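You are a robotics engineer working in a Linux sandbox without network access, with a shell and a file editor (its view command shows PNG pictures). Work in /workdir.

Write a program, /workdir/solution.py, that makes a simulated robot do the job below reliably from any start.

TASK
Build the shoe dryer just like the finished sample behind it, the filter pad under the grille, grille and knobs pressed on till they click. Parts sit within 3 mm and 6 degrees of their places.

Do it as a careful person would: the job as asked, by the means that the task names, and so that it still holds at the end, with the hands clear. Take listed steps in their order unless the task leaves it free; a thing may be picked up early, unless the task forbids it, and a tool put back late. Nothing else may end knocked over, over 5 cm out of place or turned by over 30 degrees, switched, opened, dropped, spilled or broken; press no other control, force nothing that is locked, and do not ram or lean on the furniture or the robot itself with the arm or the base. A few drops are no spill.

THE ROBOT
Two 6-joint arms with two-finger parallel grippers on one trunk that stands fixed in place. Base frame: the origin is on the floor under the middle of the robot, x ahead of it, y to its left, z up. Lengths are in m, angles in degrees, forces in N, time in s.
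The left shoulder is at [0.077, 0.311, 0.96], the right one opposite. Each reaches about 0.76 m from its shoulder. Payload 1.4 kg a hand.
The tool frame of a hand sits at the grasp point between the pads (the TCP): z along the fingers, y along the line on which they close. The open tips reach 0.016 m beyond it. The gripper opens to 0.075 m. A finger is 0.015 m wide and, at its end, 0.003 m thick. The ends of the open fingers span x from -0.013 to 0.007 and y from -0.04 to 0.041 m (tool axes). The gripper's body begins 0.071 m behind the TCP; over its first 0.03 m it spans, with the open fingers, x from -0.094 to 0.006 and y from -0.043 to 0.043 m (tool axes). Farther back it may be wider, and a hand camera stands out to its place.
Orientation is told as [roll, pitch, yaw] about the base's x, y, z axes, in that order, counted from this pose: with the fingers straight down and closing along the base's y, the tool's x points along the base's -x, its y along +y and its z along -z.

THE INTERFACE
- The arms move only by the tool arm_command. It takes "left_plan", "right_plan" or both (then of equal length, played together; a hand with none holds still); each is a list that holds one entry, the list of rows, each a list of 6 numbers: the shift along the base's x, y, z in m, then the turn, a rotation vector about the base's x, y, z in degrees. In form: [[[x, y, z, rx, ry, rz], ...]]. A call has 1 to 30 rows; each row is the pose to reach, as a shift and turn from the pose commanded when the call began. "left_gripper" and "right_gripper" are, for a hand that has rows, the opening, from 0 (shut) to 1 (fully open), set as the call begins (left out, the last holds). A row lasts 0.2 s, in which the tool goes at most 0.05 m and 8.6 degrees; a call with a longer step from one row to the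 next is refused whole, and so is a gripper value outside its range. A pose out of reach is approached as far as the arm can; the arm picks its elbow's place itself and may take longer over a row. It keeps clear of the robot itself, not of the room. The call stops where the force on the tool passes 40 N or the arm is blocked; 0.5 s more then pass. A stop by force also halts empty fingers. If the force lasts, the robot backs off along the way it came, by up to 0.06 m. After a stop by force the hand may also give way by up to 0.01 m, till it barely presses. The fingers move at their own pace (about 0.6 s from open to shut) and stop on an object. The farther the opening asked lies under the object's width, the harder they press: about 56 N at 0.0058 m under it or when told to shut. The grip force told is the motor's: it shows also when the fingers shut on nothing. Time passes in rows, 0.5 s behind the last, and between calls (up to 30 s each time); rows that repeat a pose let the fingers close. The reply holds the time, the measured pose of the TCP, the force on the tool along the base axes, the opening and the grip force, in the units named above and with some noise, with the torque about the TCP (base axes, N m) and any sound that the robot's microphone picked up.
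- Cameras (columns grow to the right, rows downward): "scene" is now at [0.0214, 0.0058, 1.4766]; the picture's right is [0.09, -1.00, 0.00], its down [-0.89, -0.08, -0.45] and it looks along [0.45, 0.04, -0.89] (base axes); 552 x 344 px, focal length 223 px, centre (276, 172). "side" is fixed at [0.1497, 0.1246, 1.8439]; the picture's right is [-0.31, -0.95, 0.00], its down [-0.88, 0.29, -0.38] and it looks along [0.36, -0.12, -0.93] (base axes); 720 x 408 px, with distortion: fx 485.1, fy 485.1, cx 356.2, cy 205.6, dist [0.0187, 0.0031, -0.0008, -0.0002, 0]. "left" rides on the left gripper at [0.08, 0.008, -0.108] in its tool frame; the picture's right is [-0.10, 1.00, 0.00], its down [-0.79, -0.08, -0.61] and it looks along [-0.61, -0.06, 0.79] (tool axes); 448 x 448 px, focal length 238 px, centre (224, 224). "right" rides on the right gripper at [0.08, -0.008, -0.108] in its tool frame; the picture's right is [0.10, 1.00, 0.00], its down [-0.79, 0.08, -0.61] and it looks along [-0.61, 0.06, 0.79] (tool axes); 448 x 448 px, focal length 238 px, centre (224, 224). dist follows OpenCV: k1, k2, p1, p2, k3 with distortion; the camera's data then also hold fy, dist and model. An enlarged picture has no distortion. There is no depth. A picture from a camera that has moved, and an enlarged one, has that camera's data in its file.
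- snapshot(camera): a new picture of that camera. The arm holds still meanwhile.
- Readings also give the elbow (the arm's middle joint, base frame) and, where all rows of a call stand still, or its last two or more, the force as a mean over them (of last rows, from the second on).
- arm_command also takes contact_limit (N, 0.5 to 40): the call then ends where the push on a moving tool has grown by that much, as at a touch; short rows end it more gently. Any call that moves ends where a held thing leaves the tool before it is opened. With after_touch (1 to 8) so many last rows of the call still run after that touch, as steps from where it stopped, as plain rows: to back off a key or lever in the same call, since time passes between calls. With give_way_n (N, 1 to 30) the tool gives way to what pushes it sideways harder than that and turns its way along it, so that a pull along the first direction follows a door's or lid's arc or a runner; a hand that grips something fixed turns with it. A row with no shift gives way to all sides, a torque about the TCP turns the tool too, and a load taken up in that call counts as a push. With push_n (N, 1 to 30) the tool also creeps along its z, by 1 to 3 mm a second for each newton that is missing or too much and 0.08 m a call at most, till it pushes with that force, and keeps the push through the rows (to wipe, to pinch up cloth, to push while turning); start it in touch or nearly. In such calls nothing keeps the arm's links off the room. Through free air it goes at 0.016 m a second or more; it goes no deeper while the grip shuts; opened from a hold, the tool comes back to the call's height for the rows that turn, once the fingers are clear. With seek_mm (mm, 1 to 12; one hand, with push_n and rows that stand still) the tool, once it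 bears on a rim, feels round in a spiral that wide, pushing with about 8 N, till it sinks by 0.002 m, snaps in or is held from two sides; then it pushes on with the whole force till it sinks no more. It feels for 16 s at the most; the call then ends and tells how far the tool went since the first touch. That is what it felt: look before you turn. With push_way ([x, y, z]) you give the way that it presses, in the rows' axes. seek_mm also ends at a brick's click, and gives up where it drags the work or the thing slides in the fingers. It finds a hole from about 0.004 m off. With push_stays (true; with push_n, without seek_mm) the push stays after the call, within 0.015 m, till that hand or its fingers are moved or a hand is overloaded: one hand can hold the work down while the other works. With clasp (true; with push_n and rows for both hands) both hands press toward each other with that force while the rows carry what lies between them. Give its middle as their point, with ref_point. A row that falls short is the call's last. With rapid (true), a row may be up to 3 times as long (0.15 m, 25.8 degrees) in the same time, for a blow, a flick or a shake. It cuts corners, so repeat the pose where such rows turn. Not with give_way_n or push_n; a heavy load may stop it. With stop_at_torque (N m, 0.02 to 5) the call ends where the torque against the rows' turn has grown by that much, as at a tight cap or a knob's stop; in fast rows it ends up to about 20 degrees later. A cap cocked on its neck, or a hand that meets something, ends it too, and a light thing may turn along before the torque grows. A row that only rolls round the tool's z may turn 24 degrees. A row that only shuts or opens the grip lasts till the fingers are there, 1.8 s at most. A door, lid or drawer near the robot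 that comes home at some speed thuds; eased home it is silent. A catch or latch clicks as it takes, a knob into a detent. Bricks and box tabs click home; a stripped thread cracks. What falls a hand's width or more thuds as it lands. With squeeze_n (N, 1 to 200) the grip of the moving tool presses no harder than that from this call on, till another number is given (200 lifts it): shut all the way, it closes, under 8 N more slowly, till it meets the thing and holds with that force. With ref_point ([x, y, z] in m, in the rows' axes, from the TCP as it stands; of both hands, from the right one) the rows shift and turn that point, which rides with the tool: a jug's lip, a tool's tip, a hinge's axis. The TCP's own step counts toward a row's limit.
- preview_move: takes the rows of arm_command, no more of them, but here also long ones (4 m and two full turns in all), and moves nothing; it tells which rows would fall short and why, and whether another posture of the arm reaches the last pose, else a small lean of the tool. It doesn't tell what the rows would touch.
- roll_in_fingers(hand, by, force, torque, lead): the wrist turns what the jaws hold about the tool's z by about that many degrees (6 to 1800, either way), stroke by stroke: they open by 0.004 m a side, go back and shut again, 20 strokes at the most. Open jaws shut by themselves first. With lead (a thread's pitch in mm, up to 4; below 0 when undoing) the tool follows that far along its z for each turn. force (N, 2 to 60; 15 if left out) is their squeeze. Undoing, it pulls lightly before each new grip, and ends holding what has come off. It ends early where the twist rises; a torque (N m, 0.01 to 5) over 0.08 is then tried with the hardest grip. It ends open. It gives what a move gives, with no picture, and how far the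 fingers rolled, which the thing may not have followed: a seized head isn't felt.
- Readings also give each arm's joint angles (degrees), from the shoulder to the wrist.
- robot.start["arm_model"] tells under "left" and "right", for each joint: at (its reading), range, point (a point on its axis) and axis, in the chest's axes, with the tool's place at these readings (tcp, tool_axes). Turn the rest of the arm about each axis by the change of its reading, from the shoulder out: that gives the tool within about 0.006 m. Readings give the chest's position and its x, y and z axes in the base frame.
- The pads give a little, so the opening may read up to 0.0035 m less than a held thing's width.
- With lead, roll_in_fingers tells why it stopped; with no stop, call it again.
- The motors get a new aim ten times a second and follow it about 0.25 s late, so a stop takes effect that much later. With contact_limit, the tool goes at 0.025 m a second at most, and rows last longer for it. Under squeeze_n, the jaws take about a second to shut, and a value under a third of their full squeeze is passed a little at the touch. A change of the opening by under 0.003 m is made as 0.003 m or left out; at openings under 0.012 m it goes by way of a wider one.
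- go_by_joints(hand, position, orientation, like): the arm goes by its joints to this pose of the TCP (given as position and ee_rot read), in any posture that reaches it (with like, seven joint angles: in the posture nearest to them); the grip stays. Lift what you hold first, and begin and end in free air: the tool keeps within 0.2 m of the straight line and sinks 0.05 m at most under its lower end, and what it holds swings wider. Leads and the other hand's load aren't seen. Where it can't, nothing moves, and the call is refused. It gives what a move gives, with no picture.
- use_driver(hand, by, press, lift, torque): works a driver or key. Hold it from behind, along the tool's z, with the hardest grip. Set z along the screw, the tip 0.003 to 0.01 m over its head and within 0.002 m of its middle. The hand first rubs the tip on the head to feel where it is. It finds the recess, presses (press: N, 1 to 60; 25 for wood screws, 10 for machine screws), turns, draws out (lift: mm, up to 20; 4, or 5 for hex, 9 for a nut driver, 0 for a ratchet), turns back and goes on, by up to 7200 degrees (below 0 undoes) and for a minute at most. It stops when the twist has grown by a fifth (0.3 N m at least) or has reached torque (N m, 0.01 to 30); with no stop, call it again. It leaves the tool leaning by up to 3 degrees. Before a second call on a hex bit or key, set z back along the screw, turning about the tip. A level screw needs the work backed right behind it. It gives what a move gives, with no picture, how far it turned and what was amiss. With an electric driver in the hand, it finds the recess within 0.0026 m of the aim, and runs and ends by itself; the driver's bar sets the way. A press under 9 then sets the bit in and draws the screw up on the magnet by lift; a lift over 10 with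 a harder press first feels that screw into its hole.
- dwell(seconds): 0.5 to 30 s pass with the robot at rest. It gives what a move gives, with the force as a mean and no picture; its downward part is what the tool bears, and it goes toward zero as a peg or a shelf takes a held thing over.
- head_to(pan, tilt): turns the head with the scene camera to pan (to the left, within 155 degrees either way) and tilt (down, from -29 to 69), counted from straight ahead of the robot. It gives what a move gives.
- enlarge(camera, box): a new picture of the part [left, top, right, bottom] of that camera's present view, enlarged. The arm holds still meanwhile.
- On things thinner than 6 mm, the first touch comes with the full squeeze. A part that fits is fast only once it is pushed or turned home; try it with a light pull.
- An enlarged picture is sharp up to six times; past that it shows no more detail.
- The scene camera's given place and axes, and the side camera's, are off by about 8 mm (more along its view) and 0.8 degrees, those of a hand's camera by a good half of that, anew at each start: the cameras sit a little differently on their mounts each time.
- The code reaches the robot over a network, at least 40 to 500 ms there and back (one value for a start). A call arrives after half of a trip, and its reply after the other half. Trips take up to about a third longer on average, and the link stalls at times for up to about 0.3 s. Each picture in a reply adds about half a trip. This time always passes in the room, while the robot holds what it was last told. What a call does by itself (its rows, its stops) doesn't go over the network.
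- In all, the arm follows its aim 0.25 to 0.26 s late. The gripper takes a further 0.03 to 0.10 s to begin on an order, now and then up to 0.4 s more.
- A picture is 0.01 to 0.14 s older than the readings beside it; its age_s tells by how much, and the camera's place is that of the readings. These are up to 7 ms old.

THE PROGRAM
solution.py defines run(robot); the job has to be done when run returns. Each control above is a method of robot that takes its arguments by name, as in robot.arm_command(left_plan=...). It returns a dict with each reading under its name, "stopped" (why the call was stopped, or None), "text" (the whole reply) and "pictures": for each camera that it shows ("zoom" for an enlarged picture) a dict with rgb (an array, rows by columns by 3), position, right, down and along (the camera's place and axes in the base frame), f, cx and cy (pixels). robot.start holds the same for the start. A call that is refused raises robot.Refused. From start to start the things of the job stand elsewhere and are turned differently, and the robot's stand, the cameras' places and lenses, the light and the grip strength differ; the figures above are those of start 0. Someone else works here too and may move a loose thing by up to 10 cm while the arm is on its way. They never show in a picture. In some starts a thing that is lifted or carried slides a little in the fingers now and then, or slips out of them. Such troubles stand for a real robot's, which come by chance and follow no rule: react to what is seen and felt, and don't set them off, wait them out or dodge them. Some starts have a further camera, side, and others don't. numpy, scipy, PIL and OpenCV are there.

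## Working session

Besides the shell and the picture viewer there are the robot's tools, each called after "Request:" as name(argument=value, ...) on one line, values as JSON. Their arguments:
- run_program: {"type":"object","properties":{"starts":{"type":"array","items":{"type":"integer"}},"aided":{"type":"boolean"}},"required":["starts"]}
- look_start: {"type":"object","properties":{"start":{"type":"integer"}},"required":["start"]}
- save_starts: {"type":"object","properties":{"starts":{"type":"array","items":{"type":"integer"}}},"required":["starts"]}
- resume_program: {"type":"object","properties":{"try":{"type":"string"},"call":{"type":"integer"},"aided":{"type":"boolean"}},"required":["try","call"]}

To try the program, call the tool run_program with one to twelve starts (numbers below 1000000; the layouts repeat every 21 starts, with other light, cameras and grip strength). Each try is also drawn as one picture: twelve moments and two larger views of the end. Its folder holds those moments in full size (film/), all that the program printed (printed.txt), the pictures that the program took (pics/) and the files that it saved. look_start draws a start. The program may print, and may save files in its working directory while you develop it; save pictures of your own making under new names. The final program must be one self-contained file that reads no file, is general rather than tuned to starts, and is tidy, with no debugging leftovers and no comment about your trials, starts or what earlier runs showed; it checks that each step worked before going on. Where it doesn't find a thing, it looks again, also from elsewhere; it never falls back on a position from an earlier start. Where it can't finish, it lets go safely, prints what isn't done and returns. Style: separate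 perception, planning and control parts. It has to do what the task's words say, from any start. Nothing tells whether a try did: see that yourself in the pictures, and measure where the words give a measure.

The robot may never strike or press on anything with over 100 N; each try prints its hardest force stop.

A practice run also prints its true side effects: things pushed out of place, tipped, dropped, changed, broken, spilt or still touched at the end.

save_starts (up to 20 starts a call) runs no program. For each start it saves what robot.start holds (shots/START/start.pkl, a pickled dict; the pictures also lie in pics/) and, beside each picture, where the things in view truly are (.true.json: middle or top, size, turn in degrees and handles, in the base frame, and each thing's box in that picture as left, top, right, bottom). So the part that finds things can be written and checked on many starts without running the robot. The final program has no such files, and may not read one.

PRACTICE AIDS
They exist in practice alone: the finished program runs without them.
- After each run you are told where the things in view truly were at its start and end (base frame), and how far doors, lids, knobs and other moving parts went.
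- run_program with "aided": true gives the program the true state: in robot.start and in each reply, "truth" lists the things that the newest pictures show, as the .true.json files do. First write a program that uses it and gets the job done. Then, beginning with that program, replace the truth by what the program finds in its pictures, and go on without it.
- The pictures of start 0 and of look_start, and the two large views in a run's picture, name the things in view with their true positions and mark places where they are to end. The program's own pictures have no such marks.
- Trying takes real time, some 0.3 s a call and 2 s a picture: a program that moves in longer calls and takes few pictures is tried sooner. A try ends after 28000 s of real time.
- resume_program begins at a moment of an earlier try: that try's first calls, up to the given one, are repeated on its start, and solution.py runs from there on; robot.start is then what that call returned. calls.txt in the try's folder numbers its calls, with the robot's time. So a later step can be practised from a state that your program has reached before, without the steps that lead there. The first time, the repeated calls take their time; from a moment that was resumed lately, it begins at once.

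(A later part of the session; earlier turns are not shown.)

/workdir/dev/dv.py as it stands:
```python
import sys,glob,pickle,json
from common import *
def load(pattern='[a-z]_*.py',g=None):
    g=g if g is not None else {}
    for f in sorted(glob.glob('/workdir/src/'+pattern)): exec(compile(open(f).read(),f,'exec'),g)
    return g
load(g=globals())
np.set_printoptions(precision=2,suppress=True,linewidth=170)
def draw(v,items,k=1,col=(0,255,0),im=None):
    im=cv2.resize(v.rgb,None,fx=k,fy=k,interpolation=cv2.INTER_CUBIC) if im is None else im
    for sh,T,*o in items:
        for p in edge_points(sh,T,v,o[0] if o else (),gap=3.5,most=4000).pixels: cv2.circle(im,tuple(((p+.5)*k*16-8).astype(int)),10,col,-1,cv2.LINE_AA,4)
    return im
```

```bash
cd /workdir; cat src/b_models.py src/b_scene.py
```

```text
# ======================================================================================================
# Models: the parts, the dryer base and the robot
# ======================================================================================================


SHARP, SMOOTH, RIDGE, LINE, DARK, VENT = range(6)


def hull_edges(hull):
    """The ends of a convex hull's edges, each with the normals of its two faces."""
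    normals = hull.equations[:, :3]
    for a, (corners, neighbours) in enumerate(zip(hull.simplices, hull.neighbors)):
        for k, b in enumerate(neighbours):
            if b > a and normals[a] @ normals[b] < 0.99999:
                yield hull.points[np.delete(corners, k)], normals[[a, b]]


class Shape:
    """Convex solids and markings (given in mm), kept as the edges that a camera can see of them.

    The edges of `sharp` solids show as outlines and as creases, those of `smooth` solids only as outlines, and those
    of `ridges` only as creases. `lines`, `dark` patches and rows of `vents` are (polygon, face normal) pairs.
    `pits` holds the (width, depth, x, y) of holes in the plane z = 0.
    """

    def __init__(self, sharp=(), smooth=(), ridges=(), lines=(), dark=(), vents=(), pits=()):
        edges, self.solids, self.planes, self.pits = [], [], [], np.reshape(pits, (-1, 4)) * MM
        for role, bodies in ((SHARP, sharp), (SMOOTH, smooth), (RIDGE, ridges)):
            for hull in (ConvexHull(points * MM) for points in bodies):
                edges += [(ends, pair, role if pair[0] @ pair[1] < 0.8 else SMOOTH) for ends, pair in hull_edges(hull)]
                if role != RIDGE:
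                    self.solids.append(hull.points[hull.vertices])
                    self.planes.append(hull.equations[np.unique(hull.equations.round(4), axis=0, return_index=True)[1]])
        for role, markings in ((LINE, lines), (DARK, dark), (VENT, vents)):
            for polygon, normal in markings:
                sense = 1 if np.cross(polygon[1] - polygon[0], polygon[2] - polygon[1]) @ normal > 0 else -1
                corners = polygon[::sense] * MM
                edges += [(ends, [normal, normal], role) for ends in zip(corners, np.roll(corners, -1, axis=0))]
        self.ends, self.normals, self.roles = map(np.array, zip(*edges))
        self.points = np.vstack(self.solids)
        self.low, self.high = self.points.min(0), self.points.max(0)
        self.middle = (self.low + self.high) / 2
        self.radius = norm(self.points - self.middle).max()

    def lowest(self, T):
        return apply(T, self.points)[..., 2].min(-1)

    @cached_property
    def corners(self):
        return np.array(list(itertools.product(*zip(self.low, self.high))))

    @cached_property
    def skin(self):
        """Points about 1 cm apart on the boxes round its solids."""
        points = []
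        for solid in self.solids:
            low, high = solid.min(0), solid.max(0)
            grid = np.array(list(itertools.product(*(np.linspace(a, b, 2 + int((b - a) / 0.016)) for a, b in zip(low, high)))))
            points.append(grid[((grid == low) | (grid == high)).sum(1) >= 2])
        return np.vstack(points)


UP = (0, 0, 1)
FULL_OPENING = 0.075
PINCH = 0.009        # how far beyond the TCP the fingers hold a part
SPIGOT = 14          # height of a duct's narrow top, which a nozzle's collar slips over
BASE_HEIGHT = 50
SOCKET_DEPTH = 20

# The base's frame lies in the middle of its top: x to the right and y to the back, seen from the front.
DUCT_SOCKETS = [(x, 30.2) for x in (-93, -31, 31, 93)]
WELL, SLOT = (-70, -31.7), (0, -31.7)
PINS = [(48, -31.7), (98, -31.7)]
OPENINGS = [(38.6, 30.6, *p) for p in DUCT_SOCKETS] + [(67.1, 39.1, *WELL), (22.8, 34.9, *SLOT)]
HOUSING = cuboid(249.8, 123.7, -46, 0)
BASE = Shape(sharp=[HOUSING], smooth=[cylinder(2.85, 0, 12, *p, sides=12) for p in PINS],
             dark=[(rect(w, d, 0.5, x, y), UP) for w, d, x, y in OPENINGS], pits=np.array(OPENINGS) - [4, 4, 0, 0])
SAMPLE = Shape(sharp=[HOUSING], dark=[(rect(72, 44, 6, *WELL), UP)]
               + [(rect(3.2, 27, -61.9, 51.3 + 7 * i, -23.5)[:, [0, 2, 1]], (0, -1, 0)) for i in range(9)])


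def duct_shape(height):
    body = np.vstack([rect(29.2, 21.2, 0), cuboid(31.85, 23.9, 2.8, height - SPIGOT)])
    return Shape(sharp=[body, cuboid(26, 18, height - SPIGOT, height)], dark=[(rect(23, 15, height), UP)])


def shoe_shape():
    profile = [(9.8, 17), (-9.7, 17), (-31, 31.5), (-31, 38.5), (-28, 42.7), (5.7, 42.7), (9.8, 37.7)]
    return Shape(sharp=[cuboid(34, 26, 0, 16)], smooth=[rounded(prism(profile, 28, 0), 3)],
                 vents=[(rect(20, 2.4, 46, 0, 6 * i - 23), UP) for i in range(5)])


def mitten_shape():
    half = [(14.4, 18.3), (17.9, 35.8), (15.1, 50.2), (9.6, 55)]
    head = rounded(prism(half + [(-x, z) for x, z in half], 15.8, 1), 3)
    vents = [(rect(2.4, 23.2, side * 11.2, 6 * i - 9, 37.5)[:, [0, 2, 1]], (0, side, 0))
             for side in (-1, 1) for i in range(4)]
    return Shape(sharp=[cuboid(34, 26, 0, 15.8)], smooth=[head], vents=vents)


def block_shape(w, d, h, r):
    inset = r * (1 - np.sqrt(0.5))
    return Shape(smooth=[rounded(cuboid(w - 2 * r, d - 2 * r, r, h - r), r)],
                 ridges=[cuboid(w - 2 * inset, d - 2 * inset, inset, h - inset)])


def grille_shape():
    return Shape(sharp=[cuboid(72, 43.8, 0, 11.8)], lines=[(rect(58.2, 29.8, 11.8), UP)])


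@dataclass(eq=False)
class Kind:
    """A kind of part. Its frame lies in the middle of its foot, z upward."""
    name: str
    shape: Shape
    colour: str
    grips: list            # (closing axis, width in mm, pinch point in mm, cost)
    turns: int = 2         # it looks the same after a full turn divided by this
    flips: bool = False    # it looks the same upside down
    entry: float = 0       # how far it slides in or on before it is seated
    drop: float = 0        # how much of that way it falls, since the fingers can't follow
    squeeze: float = 200
    clicks: bool = False
    faces: tuple = ()      # what tells top (1) from bottom (-1): (side, light spots, dark spots, head start)

    @property
    def flip(self):
        return shift(z=self.shape.high[2]) @ rot(0, np.pi)

    @cached_property
    def twins(self):
        """Poses in its own frame in which it looks the same."""
        turns = rot(2, np.arange(self.turns) * 2 * np.pi / self.turns)
        return np.concatenate([turns, turns @ self.flip]) if self.flips else turns

    def uprightness(self, T):
        return (T @ self.twins)[:, 2, 2].max()

    def is_upright(self, T):
        return self.uprightness(T) > np.cos(10 * DEG)

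    def rest_like(self, T):
        """The way of resting that is nearest to the pose T."""
        rests = np.concatenate([rest @ self.twins for rest in self.rests])
        return rests[(rests[:, 2, :3] @ T[2, :3]).argmax()]

    def tools(self, skews, tilts, pinch=PINCH):
        """Tool poses on it, in its own frame, with its width between the fingers and the cost of each."""
        tilts, grips = rot(1, np.pi + np.array(tilts) * DEG) @ shift(z=-pinch), {}
        for (axis, width, point, cost), twin, side, skew in itertools.product(self.grips, self.twins, (0, 180), skews):
            hand = twin @ shift(*np.array(point) * MM) @ rot(2, (side + skew + 90 * (axis == "x")) * DEG)
            ahead, aside, _ = apply(inv(hand), self.shape.skin).T
            span = 2 * abs(aside[ahead < 0.02]).max() if skew else width * MM
            if not skew or span < FULL_OPENING - 0.008:
                grips[tuple(hand[:3, [1, 3]].ravel().round(4) + 0.0)] = hand @ tilts, span, cost + abs(skew) / 20
        tools, widths, costs = zip(*grips.values())
        costs = np.repeat(costs, len(tilts)) + (pinch - PINCH) / 0.003
        return np.concatenate(tools), np.repeat(widths, len(tilts)), costs

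    @cached_property
    def grasps(self):
        return self.tools([0], range(0, 360, 5))

    @cached_property
    def far_grasps(self):
        """Grasps that are askew or shallow: only good for fetching it from where no other reaches."""
        skews = [-42, -30, -16, 0, 16, 30, 42] if self.turns <= 2 else [0]
        sets = [self.tools(skews, range(-70, -15, 3)), self.tools(skews, range(-70, -39, 2), PINCH + 0.005)]
        return tuple(map(np.concatenate, zip(*sets)))

    def stances(self, ups, apart):
        """Its poses on a level top, middle over the origin, with each direction up that isn't like an earlier one."""
        chosen, poses = np.empty((0, 3)), []
        for up in ups:
            if (self.twins[:, :3, :3] @ up @ chosen.T).max(initial=-1) < np.cos(apart * DEG):
                chosen, T = np.vstack([chosen, up]), twist(np.r_[0, 0, 0, turn_between(up, UP)])
                poses.append(shift(*-(T[:2, :3] @ self.shape.middle), -self.shape.lowest(T)) @ T)
        return poses

    @cached_property
    def rests(self):
        """The ways in which it can lie on a level top, upright first."""
        hull, ups = ConvexHull(self.shape.points), [np.array(UP, float)]
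        centre = np.mean([solid.mean(0) for solid in self.shape.solids], axis=0)
        depth = -(hull.equations @ np.r_[centre, 1])
        for k in np.argsort(depth):
            up = -hull.equations[k, :3]
            lowest_nearby = depth[hull.equations[:, :3] @ up < -0.97].min() > depth[k] - 1e-6
            if lowest_nearby and (hull.equations @ np.r_[centre - depth[k] * up, 1]).max() < 1e-5:
                ups.append(up)
        return self.stances(ups, 21)

    @cached_property
    def leans(self):
        """The ways in which it can lean on other things."""
        return self.stances(directions(400), 14)


def across(x, y, z, cost=0.0):
    return [("x", x, (0, 0, z), cost), ("y", y, (0, 0, z), cost)]


def duct(name, height, best):
    grips = across(32, 24, best) + across(32, 24, height - 21, 0.25) + across(32, 24, height - 7, 0.9)
    return Kind(name, duct_shape(height), "grey", grips, entry=0.02)


def knob(name, colour):
    shape = Shape(sharp=[cylinder(13.6, 0, 18)], dark=[(circle(4, 0), (0, 0, -1))])
    grips = [("x", 27.6, (0, 0, 12.5), 0), ("x", 27.6, (0, 0, 5.5), 1)]
    faces = (1, circle(8, 18), circle(8, 18), 0.25), (-1, circle(8, 0), circle(1.8, 0), 0)
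    return Kind(name, shape, colour, grips, turns=24, entry=0.011, clicks=True, faces=faces)


def slats(side, z):
    """The grille's slats lie just under its top, and so deep inside when it is seen from below."""
    spots = np.array([(x, y, z) for x in range(-16, 17, 8) for y in range(-6, 7, 3)])
    return side, spots, np.vstack([spots + [2.6, 0, 0], spots - [2.6, 0, 0]]), 0


DUCTS = LONG_DUCT, SHORT_DUCT = duct("long duct", 134, 86), duct("short duct", 94, 58)
SHOE = Kind("shoe nozzle", shoe_shape(), "orange",
            [("x", 34, (0, -3, 31), 0), ("y", 47, (0, -10.5, 36), 0.1), ("x", 34, (0, -25, 38), 0.8),
             ("x", 34, (0, 5, 38), 0.8), ("y", 47, (9, -10.5, 37), 0.9), ("y", 47, (-9, -10.5, 37), 0.9)],
            turns=1, entry=0.014)
SHOE_REVERSED = shift(y=-0.022) @ rot(2, np.pi)   # from above, it looks nearly the same like this
MITTEN = Kind("mitten nozzle", mitten_shape(), "teal",
              across(42, 22, 36) + [("x", 39, (0, 0, 47), 0.8), ("y", 22, (0, 0, 51), 0.6), ("y", 22, (12, 0, 46), 0.8)],
              entry=0.014)
PAD = Kind("filter pad", block_shape(60, 31.9, 18.1, 2.5), "yellow", across(60, 32, 16) + [("y", 32, (18, 0, 16), 1.2)],
           flips=True, entry=0.02, drop=0.014, squeeze=8)
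CEDAR = Kind("cedar block", block_shape(16, 27.9, 45, 1.6), "brown",
             across(16, 28, 35) + across(16, 28, 42, 0.7) + [("x", 16, (0, 7, 41), 0.9), ("y", 28, (5, 0, 36), 1)],
             flips=True, entry=0.02)
GRILLE = Kind("filter grille", grille_shape(), "grey",
              [("y", 44, (0, 0, 11), 0), ("x", 72, (0, 0, 11), 1.2), ("y", 44, (22, 0, 11), 1.6),
               ("y", 44, (22, 0, 1), 1.6)], entry=0.002, clicks=True, faces=(slats(1, 11.2), slats(-1, 8.8)))
HEAT_KNOB, TIMER_KNOB = knob("heat knob", "red"), knob("timer knob", "blue")
DRYER_BASE = Kind("dryer base", BASE, "white", [], turns=1)
SAMPLE_BASE = Kind("sample's base", SAMPLE, "white", [], turns=1)

# Boxes of hue (degrees), saturation and value, in pictures that are balanced on the white base.
COLOURS = {
    "grey": [((-180, 180), (0, 0.17), (0, 0.6)), ((190, 290), (0, 0.45), (0, 0.72)), ((-180, 180), (0, 0.4), (0, 0.15))],
    "orange": [((14, 34), (0.62, 1), (0.2, 1)), ((25, 44), (0.55, 1), (0.88, 1))],
    "teal": [((172, 202), (0.35, 1), (0.04, 1))],
    "yellow": [((44, 68), (0.4, 1), (0.2, 1))],
    "brown": [((6, 23), (0.42, 1), (0.05, 0.9))],
    "red": [((-20, 7), (0.45, 1), (0.08, 1))],
    "blue": [((207, 245), (0.4, 1), (0.1, 1))],
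    "white": [((-180, 180), (0, 0.17), (0.45, 1))],
}
# The hands' cameras also see the parts in deep shade and, at a flat angle, with glare.
SHADE_AND_GLARE = {
    "orange": [((4, 22), (0.75, 1), (0, 0.7))],
    "teal": [((162, 202), (0.35, 1), (0, 0.4))],
    "yellow": [((37, 68), (0.55, 1), (0, 0.7))],
    "brown": [((2, 23), (0.55, 1), (0, 0.4))],
    "red": [((-22, 9), (0.55, 1), (0, 0.4)), ((-30, 0), (0.1, 1), (0.7, 1))],
    "blue": [((207, 250), (0.5, 1), (0, 0.4)), ((207, 245), (0.2, 1), (0.7, 1))],
}
HAND_COLOURS = {name: boxes + SHADE_AND_GLARE.get(name, []) for name, boxes in COLOURS.items()}


@dataclass(eq=False)
class Part:
    kind: Kind
    T: np.ndarray
    doubtful: bool = False   # it has to be looked at closely before it is planned with
    unseen: int = 0          # how often a hand's camera has failed to see it


@dataclass(eq=False)
class Seat:
    kind: Kind
    place: np.ndarray      # in the base's frame
    under: "Seat" = None   # the seat that has to be filled first
    part: Part = None

    @property
    def ready(self):
        return self.part is None and (self.under is None or self.under.part is not None)


def is_seated(kind, T, goal):
    return is_near(T, goal, 0.004, 6, kind.turns > 2) and T[2, 3] - goal[2, 3] < 0.0027


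def is_over(base, point, margin=0.0):
    return (abs(apply(inv(base), point[None])[0, :2]) < BASE.high[:2] + margin).all()


TABLE = Shape(sharp=[cuboid(3000, 3000, -BASE_HEIGHT - 100, -BASE_HEIGHT)])
PLINTH = Shape(sharp=[cuboid(282, 156, -BASE_HEIGHT - 70, -BASE_HEIGHT)])
FINISHED = Shape(sharp=[cuboid(250, 124, -BASE_HEIGHT, 20), cuboid(230, 50, 20, 150, y=20)])
WORK_AREA = rect(1.16, 0.48, -BASE_HEIGHT * MM)   # in the base's frame


@dataclass
class Scene:
    """What is known of the table."""
    base: np.ndarray
    sample: list = field(default_factory=list)   # (shape, pose) pairs
    seats: list = field(default_factory=list)
    parts: list = field(default_factory=list)    # all that are not in a hand
    spots: list = field(default_factory=list)    # places on the table that are known to bear a part
    phantoms: list = field(default_factory=list)   # (shape, pose) of what was taken for a part and wasn't one
    failures: list = field(default_factory=list)   # of each failed move: the kind, and the tool's poses at both ends

    @property
    def level(self):
        return self.base[2, 3] - BASE_HEIGHT * MM

    @property
    def loose(self):
        return [part for part in self.parts if all(seat.part is not part for seat in self.seats)]

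    @property
    def open_seats(self):
        return [seat for seat in self.seats if seat.part is None]

    @property
    def work_points(self):
        x, y = np.mgrid[-0.5:0.51:0.025, -0.2:0.21:0.025].reshape(2, -1)
        return apply(self.base, np.c_[x, y, np.full(len(x), -0.04)])

    def failed(self, kind):
        return sum(other is kind for other, *_ in self.failures)

    def home(self, seat, T):
        """The pose of a part in its seat that is turned most like T."""
        return most_like(T, self.base @ seat.place @ seat.kind.twins)

    def sunk(self, part):
        """How far a part reaches into the base."""
        lowest = min(apply(part.T, part.kind.shape.points), key=lambda point: point[2])
        return max(self.base[2, 3] - lowest[2], 0) * is_over(self.base, lowest)

    def remove(self, part):
        self.parts.remove(part)
        for seat in self.seats:
            if seat.part is part:
                seat.part = None

    def dismiss(self, part):
        """Takes note that there is no such part."""
        self.remove(part)
        self.phantoms.append((part.kind.shape, part.T))

    def missing(self):
        """The kinds of the parts that are needed and whose whereabouts aren't known."""
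        return list((Counter(seat.kind for seat in self.seats) - Counter(part.kind for part in self.parts)).elements())

    def things(self, without=()):
        parts = [(part.kind.shape, part.T) for part in self.parts if part not in without]
        return [(BASE, self.base), *parts, *self.sample]
```

```bash
cd /workdir; cat dev/debug.py; cat dev/lg.sh; cat dev/rec.py; ls runs | tail -20
```

```text
# ---------------------------------------------------------------- development only
import time as _time, pickle as _pickle, traceback as _tb
np.set_printoptions(precision=1, suppress=True, linewidth=200)
_S = dict(truth=None, n=0, calls=0, b=None, t0=_time.time(), pics=[])
def _e(A, B): return difference(A, B) / spread(1, 1)
def _p(*a):
    with open('log.txt', 'a') as f: _print(re.sub(' +', ' ', ' '.join(map(str, (f"[{_S['calls']}]", *a)))).replace('[ ', '[').replace(' ]', ']'), file=f)
_print = print
def print(*a, **k):
    _p('>>', *a)
    if not a[0].startswith('Setback'): _print(f"[{_S['calls']}]", *a, **k)
def _wrap(owner, name):
    def deco(f):
        g = globals(); old = g[name] if owner is None else getattr(owner, name)
        new = lambda *a, **k: f(old, *a, **k)
        g.__setitem__(name, new) if owner is None else setattr(owner, name, new)
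    return deco
def _draw(v, items, others=(), text='', size=448):
    k = size / v.rgb.shape[0]; im = cv2.resize(v.rgb, None, fx=k, fy=k, interpolation=cv2.INTER_AREA)
    for (sh, T), col in zip(items, ((0, 255, 0), (255, 0, 255), (0, 255, 255))):
        for p in edge_points(sh, T, v, [o for o in others if o[0] is not sh or not np.allclose(o[1], T, atol=.02)], gap=5 / k, most=3000).pixels:
            cv2.circle(im, tuple(((p + .5) * k * 16 - 8).astype(int)), 12, col, -1, cv2.LINE_AA, 4)
    cv2.putText(im, text, (3, 14), 0, .5, (255, 255, 0)); return im
def _save(tag, ims):
    cv2.imwrite(f"d{_S['calls']:04d}_{tag}.jpg", np.hstack(ims)[..., ::-1], [cv2.IMWRITE_JPEG_QUALITY, 88])
def _rec(tag, kind, T, views, others):
    names = {id(v): k for k, v in globals().items() if isinstance(v, Shape)} | {id(v.shape): k + '.shape' for k, v in globals().items() if isinstance(v, Kind)} | {id(v): f'FINGERS[{k}]' for k, v in FINGERS.items()} | {id(v): f'LINKS[{k}]' for k, v in enumerate(LINKS)}
    _pickle.dump(dict(tag=tag, kind=kind.name, T=T, views=[(cv2.imencode('.jpg', v.rgb, [cv2.IMWRITE_JPEG_QUALITY, 97])[1], v.f, v.centre, v.T) for v in views], others=[(names[id(s)], X) for s, X in others], truth=_S['truth'], W=_S.get('W'), hold=_S['b'].load and _S['b'].load.hold), open(f"r{_S['calls']:04d}.pkl", 'wb'))
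def _true(kind, T):
    ts = [t for t in _S['truth'] or () if t['name'] == kind.name]
    if not ts: return ''
    c = middle_of(kind.shape, T); W = _S.get('W', np.eye(4)); c = apply(W, c[None])[0]
    t = min(ts, key=lambda t: norm(np.array(t['centre']) - c))
    return f"e{(c - t['centre']) * 1000} t{t['tilt']}"
@_wrap(Link, 'call')
def _(old, self, control, **k):
    _S['calls'] += 1; r = old(self, control, **k)
    if r.get('truth'): _S['truth'] = r['truth']
    if control == 'arm_command':
        h = [l for l in r['text'].split('\n') if 'heard' in l]
        for hand in SIDES:
            F = np.array(r[hand + '_ft_force'])
            if hand + '_plan' in k and not _S.get('lower'):
                _S.setdefault('F', []).append(norm(F))
                if norm(F) > 12: _p('   force', hand, F, [f.name for f in _tb.extract_stack() if f.name not in ('_', '<lambda>')][-4:-1])
        if h or r['stopped']: _p('   !!', h, r['stopped'])
    return r
@_wrap(Eyes, 'discover')
def _(old, self):
    r = old(self)
    if r:
        B = self.scene.base; _p('base', B[:3, 3] * 1000, np.arctan2(B[1, 0], B[0, 0]) / DEG, [(s.kind.name[:5], round(s.place[0, 3] * 1000), round(s.place[0, 0])) for s in self.scene.seats[2:]], self.head.gains * 100)
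    else: _p('discover failed')
    return r
@_wrap(Eyes, 'search')
def _(old, self, view, robot, changed):
    before = list(self.scene.parts); miss = self.scene.missing(); old(self, view, robot, changed)
    new = [p for p in self.scene.parts if p not in before]
    if miss:
        _p('search: missing', len(miss), 'found', [(p.kind.name, (p.T[:3, 3] * 1000).round().tolist(), round(p.T[2, 2], 1)) for p in new] if len(new) < 4 else len(new), 'still', [k.name for k in self.scene.missing()])
        im = view.rgb.copy()
        for p in self.scene.parts:
            for x in edge_points(p.kind.shape, p.T, view, gap=4).pixels: cv2.circle(im, tuple(x.round().astype(int)), 0, (0, 255, 0) if p in new else (255, 0, 255))
        _save('search', [im]); _pickle.dump((view.rgb, view.f, view.centre, view.T, self.scene.base, [(p.kind.name, p.T) for p in before], [k.name for k in miss]), open(f"s{_S['calls']:04d}.pkl", 'wb'))
    if 'W' not in _S and _S['truth'] and len(self.scene.parts) > 8:
        A = np.array([middle_of(p.kind.shape, p.T) for p in self.scene.parts]); ts = _S['b'].link.robot.start['truth'] + _S['truth']
        Bm = np.array([min((t['centre'] for t in ts if t['name'] == p.kind.name), key=lambda c: norm(c - a), default=a) for p, a in zip(self.scene.parts, A)])
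        x = least_squares(lambda x: (apply(twist(np.r_[x[:3], 0, 0, x[3]]), A) - Bm).ravel() * 1000, np.zeros(4), loss='soft_l1').x
        W = twist(np.r_[x[:3], 0, 0, x[3]]); B = W @ self.scene.base
        Bt = shift(*B[:2, 3].round(2), .79) @ rot(2, round(np.arctan2(B[1, 0], B[0, 0]) / DEG / 15) * 15 * DEG)
        _p('true base?', B[:3, 3] * 1000, _e(B, Bt)); _S['W'] = Bt @ inv(self.scene.base) if norm(_e(B, Bt)[:2]) < 2.5 else W
@_wrap(Builder, 'calibrate')
def _(old, self, arm):
    r = old(self, arm); m = arm.model
    if m.sightings: _p('calib', arm.hand, len(m.sightings), 'res', (np.array([untwist(a @ m.camera(q) @ s) for q, a, s, w in m.sightings]) / spread(1, 1)).std(0), m.errors / np.r_[[DEG] * 9, spread(1, 1), spread(1, 1)], self.eyes.cameras[arm.hand].gains * 100)
    return r
@_wrap(None, 'locate')
def _(old, kind, poses, view, reach, sigma, others=(), *a, **k):
    r = old(kind, poses, view, reach, sigma, others, *a, **k); _S['loc'] = (r, view, others); return r
@_wrap(Eyes, 'calibrate')
def _(old, self, hand):
    n = len(self.models[hand].sightings); r = old(self, hand); f, v, o = _S['loc']
    if n == len(self.models[hand].sightings): _p('  calib view failed', f.fit and (f.fit.quality, f.fit.count)); _save('calib', [_draw(v, [(BASE, f.T), (BASE, self.scene.base)], o)])
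    return r
@_wrap(Eyes, 'find_fingertips')
def _(old, self, hand, views):
    m = self.models[hand]; a = inv(m.mount)[:3, 3]; old(self, hand, views)
    _p('tips', hand, m.tcps and ((m.tcps[0] - a) * 1000, (m.tcps[0] - inv(m.mount)[:3, 3]) * 1000))
    _save('tips', [_draw(View(v.rgb, v.f, v.centre, m.mount), [(fingertips(self.link.opening(hand)), np.eye(4))], size=672) for v in views[:2]])
@_wrap(None, 'identify')
def _(old, kind, point, above, near, base, others):
    t = _time.time(); f = old(kind, point, above, near, base, others)
    _p(f'   identify {kind.name} {f.score:.2f}', 'at', middle_of(kind.shape, f.T) * 1000, 'tilt', round(np.degrees(np.arccos(np.clip(f.T[2, 2], -1, 1)))), _true(kind, f.T), f'{_time.time() - t:.0f}s')
    _rec('ident', kind, (point, base, f.T), [near, above], others); _save('ident', [_draw(v, [(kind.shape, f.T)], others, f'{f.score:.2f}') for v in (near, above)]); return f
@_wrap(Eyes, 'search_changes')
def _(old, self, view, robot, changed):
    n = len(self.scene.parts); old(self, view, robot, changed)
    for p in self.scene.parts[n:]: _p('suspect', p.kind.name, p.T[:3, 3] * 1000, _true(p.kind, p.T))
import os as _os
_n = re.search(r'start(\d+)', _os.getcwd()); DROPS = 0.35 if _n and 1000 <= int(_n[1]) < 2000 else 0
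@_wrap(Arm, 'follow')
def _(old, self, path, pace):
    b = _S['b']; rng = _S.setdefault('rng', np.random.default_rng(int(abs(b.link.robot.start['left_position'][0]) * 1e5)))
    if DROPS and b.load and b.load.arm is self and b.load.held and rng.random() < DROPS and _S.setdefault('drops', []).count(b.load.kind) < 1:
        _S['drops'].append(b.load.kind); full = np.vstack([self.q, path]); s = rng.random() * (len(full) - 1); k = int(s)
        old(self, np.vstack([full[1:k + 1], full[k] + (s - k) * (full[k + 1] - full[k])]), pace)
        _p('DROP', b.load.kind.name, (self.tool @ b.load.hold)[:3, 3] * 1000); self.open(b.load.width + .02); self.shut(200); return
    return old(self, path, pace)
@_wrap(Eyes, 'part_on_table')
def _(old, self, hand, part, reach):
    r = old(self, hand, part, reach); f, v, o = _S['loc']
    _p(f'   look {f.score:.2f}', 'moved', _e(part.T, f.T), _true(part.kind, f.T), 'tool err', _e(_S['b'].arms[hand].tool, f.T @ _S['move'].grasp) if reach < .01 else '')
    _rec('look', part.kind, part.T, [v], o); _save('look', [_draw(v, [(part.kind.shape, f.T)], o, f'{f.score:.2f}')]); return r
@_wrap(None, 'best_fit')
def _(old, kind, guesses, cov, views, others, slack):
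    r = old(kind, guesses, cov, views, others, slack); _S.setdefault('bf', []).append((r, views, others)); return r
def _last(kind, T, tag):
    L = _S.pop('bf'); f, views, o = next((x for x in L if T is not None and np.allclose(x[0].T, T)), L[0])
    _rec(tag, kind, T if T is not None else f.T, views, o)
    _save(tag, [_draw(v, [(kind.shape, f.T), (BASE, _S['b'].scene.base)], o + [(kind.shape, f.T)], f'{f.score:.2f}') for v in views])
    return '/'.join(f'{x[0].score:.2f}' for x in L)
@_wrap(Eyes, 'hold_of')
def _(old, self, hand, kind, hold, *a):
    _S.pop('bf', 0); r = old(self, hand, kind, hold, *a); pin = inv(hold) @ shift(z=PINCH)
    _p('   hold', _last(kind, None, 'hold'), r is not None and _e(hold @ pin, r @ pin), 'w', self.link.opening(hand)); return r
@_wrap(Eyes, 'at_seat')
def _(old, self, hand, seat, hold=None, part=None, learn=False):
    _S.pop('bf', 0); kind = seat.kind; r = old(self, hand, seat, hold, part, learn); sc = _last(kind, r and r[0], 'seat')
    pin = inv(hold) @ shift(z=PINCH) if hold is not None else None
    _p('   seat' if hold is not None else '   left', sc, r and _e(r[1], r[0]), 'dhold', r and hold is not None and _e(hold @ pin, r[2] @ pin)[[0, 1, 2, 4]], r and _true(kind, r[0])); return r
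@_wrap(Builder, 'lower')
def _(old, self, height, count):
    arm = self.load.arm; T0 = arm.tool; g = arm.send; log = []; _S['lower'] = True
    def send(qs, **k):
        g(qs, **k); F = self.link.reply[arm.hand + '_ft_force']; log.append(f"{norm(difference(T0, arm.aim)[:3]) * 1000:.0f}:{(T0[2, 3] - arm.tool[2, 3]) * 1000:.1f}/{F[2]:.0f},{np.hypot(*F[:2]):.0f}N")
    arm.send = send
    try: r = old(self, height, count)
    finally: del arm.send; _S['lower'] = False
    _p(f'   lower {height * 1000:.1f}', *log, r, _e(T0, arm.tool)[:2]); return r
@_wrap(Builder, 'carry_out')
def _(old, self, m):
    _S['move'] = m; tl = lambda T: round(np.degrees(np.arccos(np.clip(-T[2, 2], -1, 1))) * (1 if T[2, 0] <= 0 else -1))
    _p(f"== {m.part.kind.name} {self.working[m.arm].hand} {'seat' if m.seat else 'table'}{' skewed' * m.skewed} cost {m.cost:.1f} w {m.width * 1000:.0f} tilt {tl(m.part.T @ m.grasp)}>{tl(m.place @ m.grasp)} from {m.part.T[:3, 3] * 1000} to {m.place[:3, 3] * 1000} t={self.link.reply['t']:.0f} real={_time.time() - _S['t0']:.0f}")
    return old(self, m)
@_wrap(Builder, 'build')
def _(old, self):
    _S['b'] = self
    try: return old(self)
    except Setback: raise
    except Exception: _p(_tb.format_exc()); print('CRASH', _tb.format_exc()[-500:])
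    finally: import resource; print(f"end t={self.link.reply['t']:.0f} real={_time.time() - _S['t0']:.0f} cpu={_time.process_time():.0f} {resource.getrusage(0).ru_maxrss // 1000}MB"); _p('forces', np.percentile(_S['F'], [50, 90, 99, 100]))
#!/bin/bash
# lg.sh RUN [from to]: digest, or all lines between two calls
f=/workdir/runs/$1/log.txt; echo "--- $1"
if [ -n "$2" ]; then awk -F'[][]' -v a=$2 -v b=$3 '($2>=a && $2<=b)' $f; else grep -E '>>|!!|DROP|identify|suspect|force|search|CRASH|Error' $f | grep -v "heard: snap"; fi | sed -E 's/ t=[0-9]+ real=[0-9]+//; s/np.float64//g' | cut -c1-${W:-160}
from dv import *
import common,time
KINDS={k.name:k for k in list(globals().values()) if isinstance(k,Kind)}
def rec(f):
    r=pickle.load(open(f,'rb')); r['kind']=KINDS[r['kind']]; r['name']=f.split('/')[-2][:3]+'_'+f.split('/')[-2].split('start')[1]+':'+f[-8:-4]
    r['views']=[View(cv2.imdecode(a,1),b,c,d,COLOURS if i else HAND_COLOURS) for i,(a,b,c,d) in enumerate(r['views'])]; r['others']=[(eval(s),X) for s,X in r['others']]; return r
def recs(run): return sorted(glob.glob(f'/workdir/runs/{run}*/r*.pkl'))
024_start9
025_start9
026_start9
027_start22
027_start26
027_start28
027_start32
027_start33
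027_start35
027_start4
027_start8
027_start9
028_start22
028_start26
028_start33
028_start35
028_start8
028_start9
029_start26
029_start33
```

```bash
cd /workdir; grep -n "pad" runs/027_start32/log.txt | cut -c1-220 | head -70
```

```text
8:[46] == filter pad left seat cost 1.9 w 32 tilt 35>35 from [432.4 -126.2 737.6] to [539.7 53.5 767.6] t=115 real=74
19:[94] >> Setback: the filter pad doesn't sit right.
20:[104] identify filter pad 0.72 at [545.4 54.8 760.2] tilt 4 e[7. 2.3 -26.4] t21 6s
30:[143] search: missing 1 found [('filter pad', [532.0, 53.0, 788.0], np.float64(1.0))] still []
31:[146] identify filter pad 0.66 at [552.6 61.6 754.] tilt 40 e[14.3 9. -32.5] t21 8s
156:[691] >> Not done: filter pad, filter grille.
```

```bash
cd /workdir; W=200 dev/lg.sh 027_start32 40 150; python3 dev/im.py 3 400 027_start32:94,104,146; cat dev/im.py; cat dev/t27.py; ls runs/027_start32 | head -50
```

```text
--- 027_start32
[45] tips right (array([-0.7, 0.4, 2.7]), array([-0.1, 0.2, 2.3]))
[45] calib right 7 res [0.7 0.3 0.2 0.1 0.1 0.1] [0.9 -0.1 0.5 -0.7 -2.5 -1.8 0.4 0. -0.1 3.9 1.4 2.1 -0. 0. 0.4 -3.5 -3.3 0.7 -0. 0.2 0.5] [101.8 98.9 99.4]
[46] == filter pad left seat cost 1.9 w 32 tilt 35>35 from [432.4 -126.2 737.6] to [539.7 53.5 767.6]
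[50] look 0.90 moved [-0.7 -1.9 2.1 -0. 0.1 -0.7] e[-0.5 -2.5 2.1] t0 tool err 
[53] look 0.83 moved [-0. 0.6 0.6 0.1 0.3 0.4] e[-0.5 -1.9 2.7] t0 tool err [-0.1 1.4 -0. -0. 0.3 0.6]
[56] hold 0.81 [-0.6 -0.1 -1. 0.2 3.9 -0.1] w 0.0319
[60] seat 0.75 [1.4 -0.8 37.9 1.5 -0.1 0.3] dhold [0.1 0. 0.6 1.] e[0.6 0.9 -1.1] t4
[68] seat 0.77 [1.5 1.6 25.2 -0.9 -0.3 0.4] dhold [0. 0.3 -0.7 -0.7] e[0.8 1.7 -0.8] t5
[76] seat 0.76 [0.7 1.8 24. 0. -0.2 0.2] dhold [0. 0.1 -0.1 0.] e[1. 1.8 -0.9] t5
[85] seat 0.77 [0.3 0.1 24.2 0.1 -0.2 0.1] dhold [-0. -0. 0.1 0.] e[0.5 1. -0.7] t5
[86] lower 24.2 13:8.0/2,0N True [-0.7 0.1]
[89] seat 0.67/0.70 [0.3 0.7 16.9 -2.1 -0.3 -0.] dhold [-0. 0.1 -0.8 -2.] e[0.6 1. -0.] t6
[94] left 0.60/0.83 [-1.3 -4.1 11.7 -21.4 2.1 -0.4] dhold False e[0.3 0.3 1.1] t21
[94] >> Setback: the filter pad doesn't sit right.
[104] identify filter pad 0.72 at [545.4 54.8 760.2] tilt 4 e[7. 2.3 -26.4] t21 6s
[105] == heat knob left seat cost 2.0 w 28 tilt 35>35 from [491.9 149.7 737.6] to [540.9 -64.5 788.6]
[108] look 0.94 moved [-1. 3.5 0.9 0.3 0.2 1.1] e[-0.5 3.2 0.8] t0 tool err 
[112] look 0.93 moved [-0.9 -0.8 0.3 -0. 0.2 0.8] e[-1.3 2.4 1.1] t0 tool err [-0.6 -1.9 1.5 -0. -0. 0.8]
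[115] hold 0.87 [1.5 -0.2 -0.6 -0.1 0.5 0.1] w 0.0266
[119] seat 0.78 [0.6 2. 40.5 0.1 -0.2 0.4] dhold [0. 0. -0. -0.] e[-0.1 0. 0.5] t1
[125] seat 0.77 [-0.9 -0.2 16.1 -0.1 -0.1 0.5] dhold [-0.1 -0. 0.1 -0.1] e[0.3 -0.2 1.1] t0
[130] !! ['heard: snap'] None
[132] lower 16.1 25:15.1/6,0N 38:15.8/8,2N 51:16.3/9,5N 64:17.2/14,7N 78:18.8/16,10N 25:16.4/4,10N 22:16.0/3,2N True [0.8 0.4]
[137] left 0.88 [-0.2 0.2 0.7 -0.2 0.5 0.] dhold False e[0.1 0.3 0.7] t0
[143] search: missing 1 found [('filter pad', [532.0, 53.0, 788.0], (1.0))] still []
[146] identify filter pad 0.66 at [552.6 61.6 754.] tilt 40 e[14.3 9. -32.5] t21 8s
[147] == timer knob right seat cost 1.5 w 28 tilt 15>15 from [419.4 -301.3 737.5] to [541.4 -114.5 788.6]
[150] look 0.92 moved [-1.7 -2.2 0.1 -0.3 0.4 -0.1] e[-1.2 -2.7 0.1] t0 tool err 
# im.py cols height RUN:call ...
import cv2,glob,numpy as np,sys
cols,H=int(sys.argv[1]),int(sys.argv[2]); ims=[]
for a in sys.argv[3:]:
    r,ns=a.split(':')
    for n in ns.split(','):
        for f in sorted(glob.glob(f'/workdir/runs/{r}/d{int(n):04d}_*.jpg')):
            im=cv2.imread(f); im=cv2.resize(im,(int(im.shape[1]*H/im.shape[0]),H),interpolation=cv2.INTER_AREA); cv2.putText(im,r[-4:]+':'+n,(60,14),0,.5,(0,255,255),2); ims.append(im)
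rows=[np.hstack(ims[i:i+cols]) for i in range(0,len(ims),cols)]; W=max(r.shape[1] for r in rows)
cv2.imwrite('/workdir/v/a.png',np.vstack([np.pad(r,((0,0),(0,W-r.shape[1]),(0,0))) for r in rows]))
from rec import *
ims=[]
for run,rn,sn,pt in (('020_start3',161,134,None),('020_start3',120,117,None),('020_start3',103,14,None),('020_start3',69,14,None),('020_start14',859,864,(.66,.06,.79))):
    r=rec(f'/workdir/runs/{run}/r{rn:04d}.pkl'); rgb,f,c,T,base,_,_=pickle.load(open(f'/workdir/runs/{run}/s{sn:04d}.pkl','rb')); A=View(rgb,f,c,T); k=r['kind']; N=r['views'][0]
    o=[x for x in r['others'] if x[0] not in (PALM,CAMERA_ARM,*LINKS,*FINGERS.values())]
    t=time.time(); F=identify(k,np.array(pt) if pt else middle_of(k.shape,r['T']),A,N,base,o); print(k.name,round(F.score,2),F.T[2,:3],middle_of(k.shape,F.T),time.time()-t)
    for v in (N,A):
        w=v.facing(middle_of(k.shape,F.T),k.shape.radius*1.6,200); ims.append(draw(w,[(k.shape,F.T,o)]))
save('/workdir/v/a.png',np.hstack(ims))
calls.txt
d0014_search.jpg
d0029_tips.jpg
d0045_tips.jpg
d0050_look.jpg
d0053_look.jpg
d0056_hold.jpg
d0060_seat.jpg
d0068_seat.jpg
d0076_seat.jpg
d0085_seat.jpg
d0089_seat.jpg
d0094_seat.jpg
d0104_ident.jpg
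d0108_look.jpg
d0112_look.jpg
d0115_hold.jpg
d0119_seat.jpg
d0125_seat.jpg
d0137_seat.jpg
d0143_search.jpg
d0146_ident.jpg
d0150_look.jpg
d0153_look.jpg
d0156_hold.jpg
d0161_seat.jpg
d0167_seat.jpg
d0182_seat.jpg
d0190_look.jpg
d0194_look.jpg
d0197_hold.jpg
d0200_hold.jpg
d0213_look.jpg
d0216_look.jpg
d0219_hold.jpg
d0223_seat.jpg
d0229_seat.jpg
d0234_seat.jpg
d0241_seat.jpg
d0248_seat.jpg
d0256_seat.jpg
d0264_seat.jpg
d0272_look.jpg
d0275_look.jpg
d0278_hold.jpg
d0282_seat.jpg
d0288_seat.jpg
d0293_seat.jpg
d0297_seat.jpg
d0304_seat.jpg
```

```bash
cd /workdir; python3 dev/im.py 2 380 027_start32:85,89,94,104
```

```text
(no output)
```

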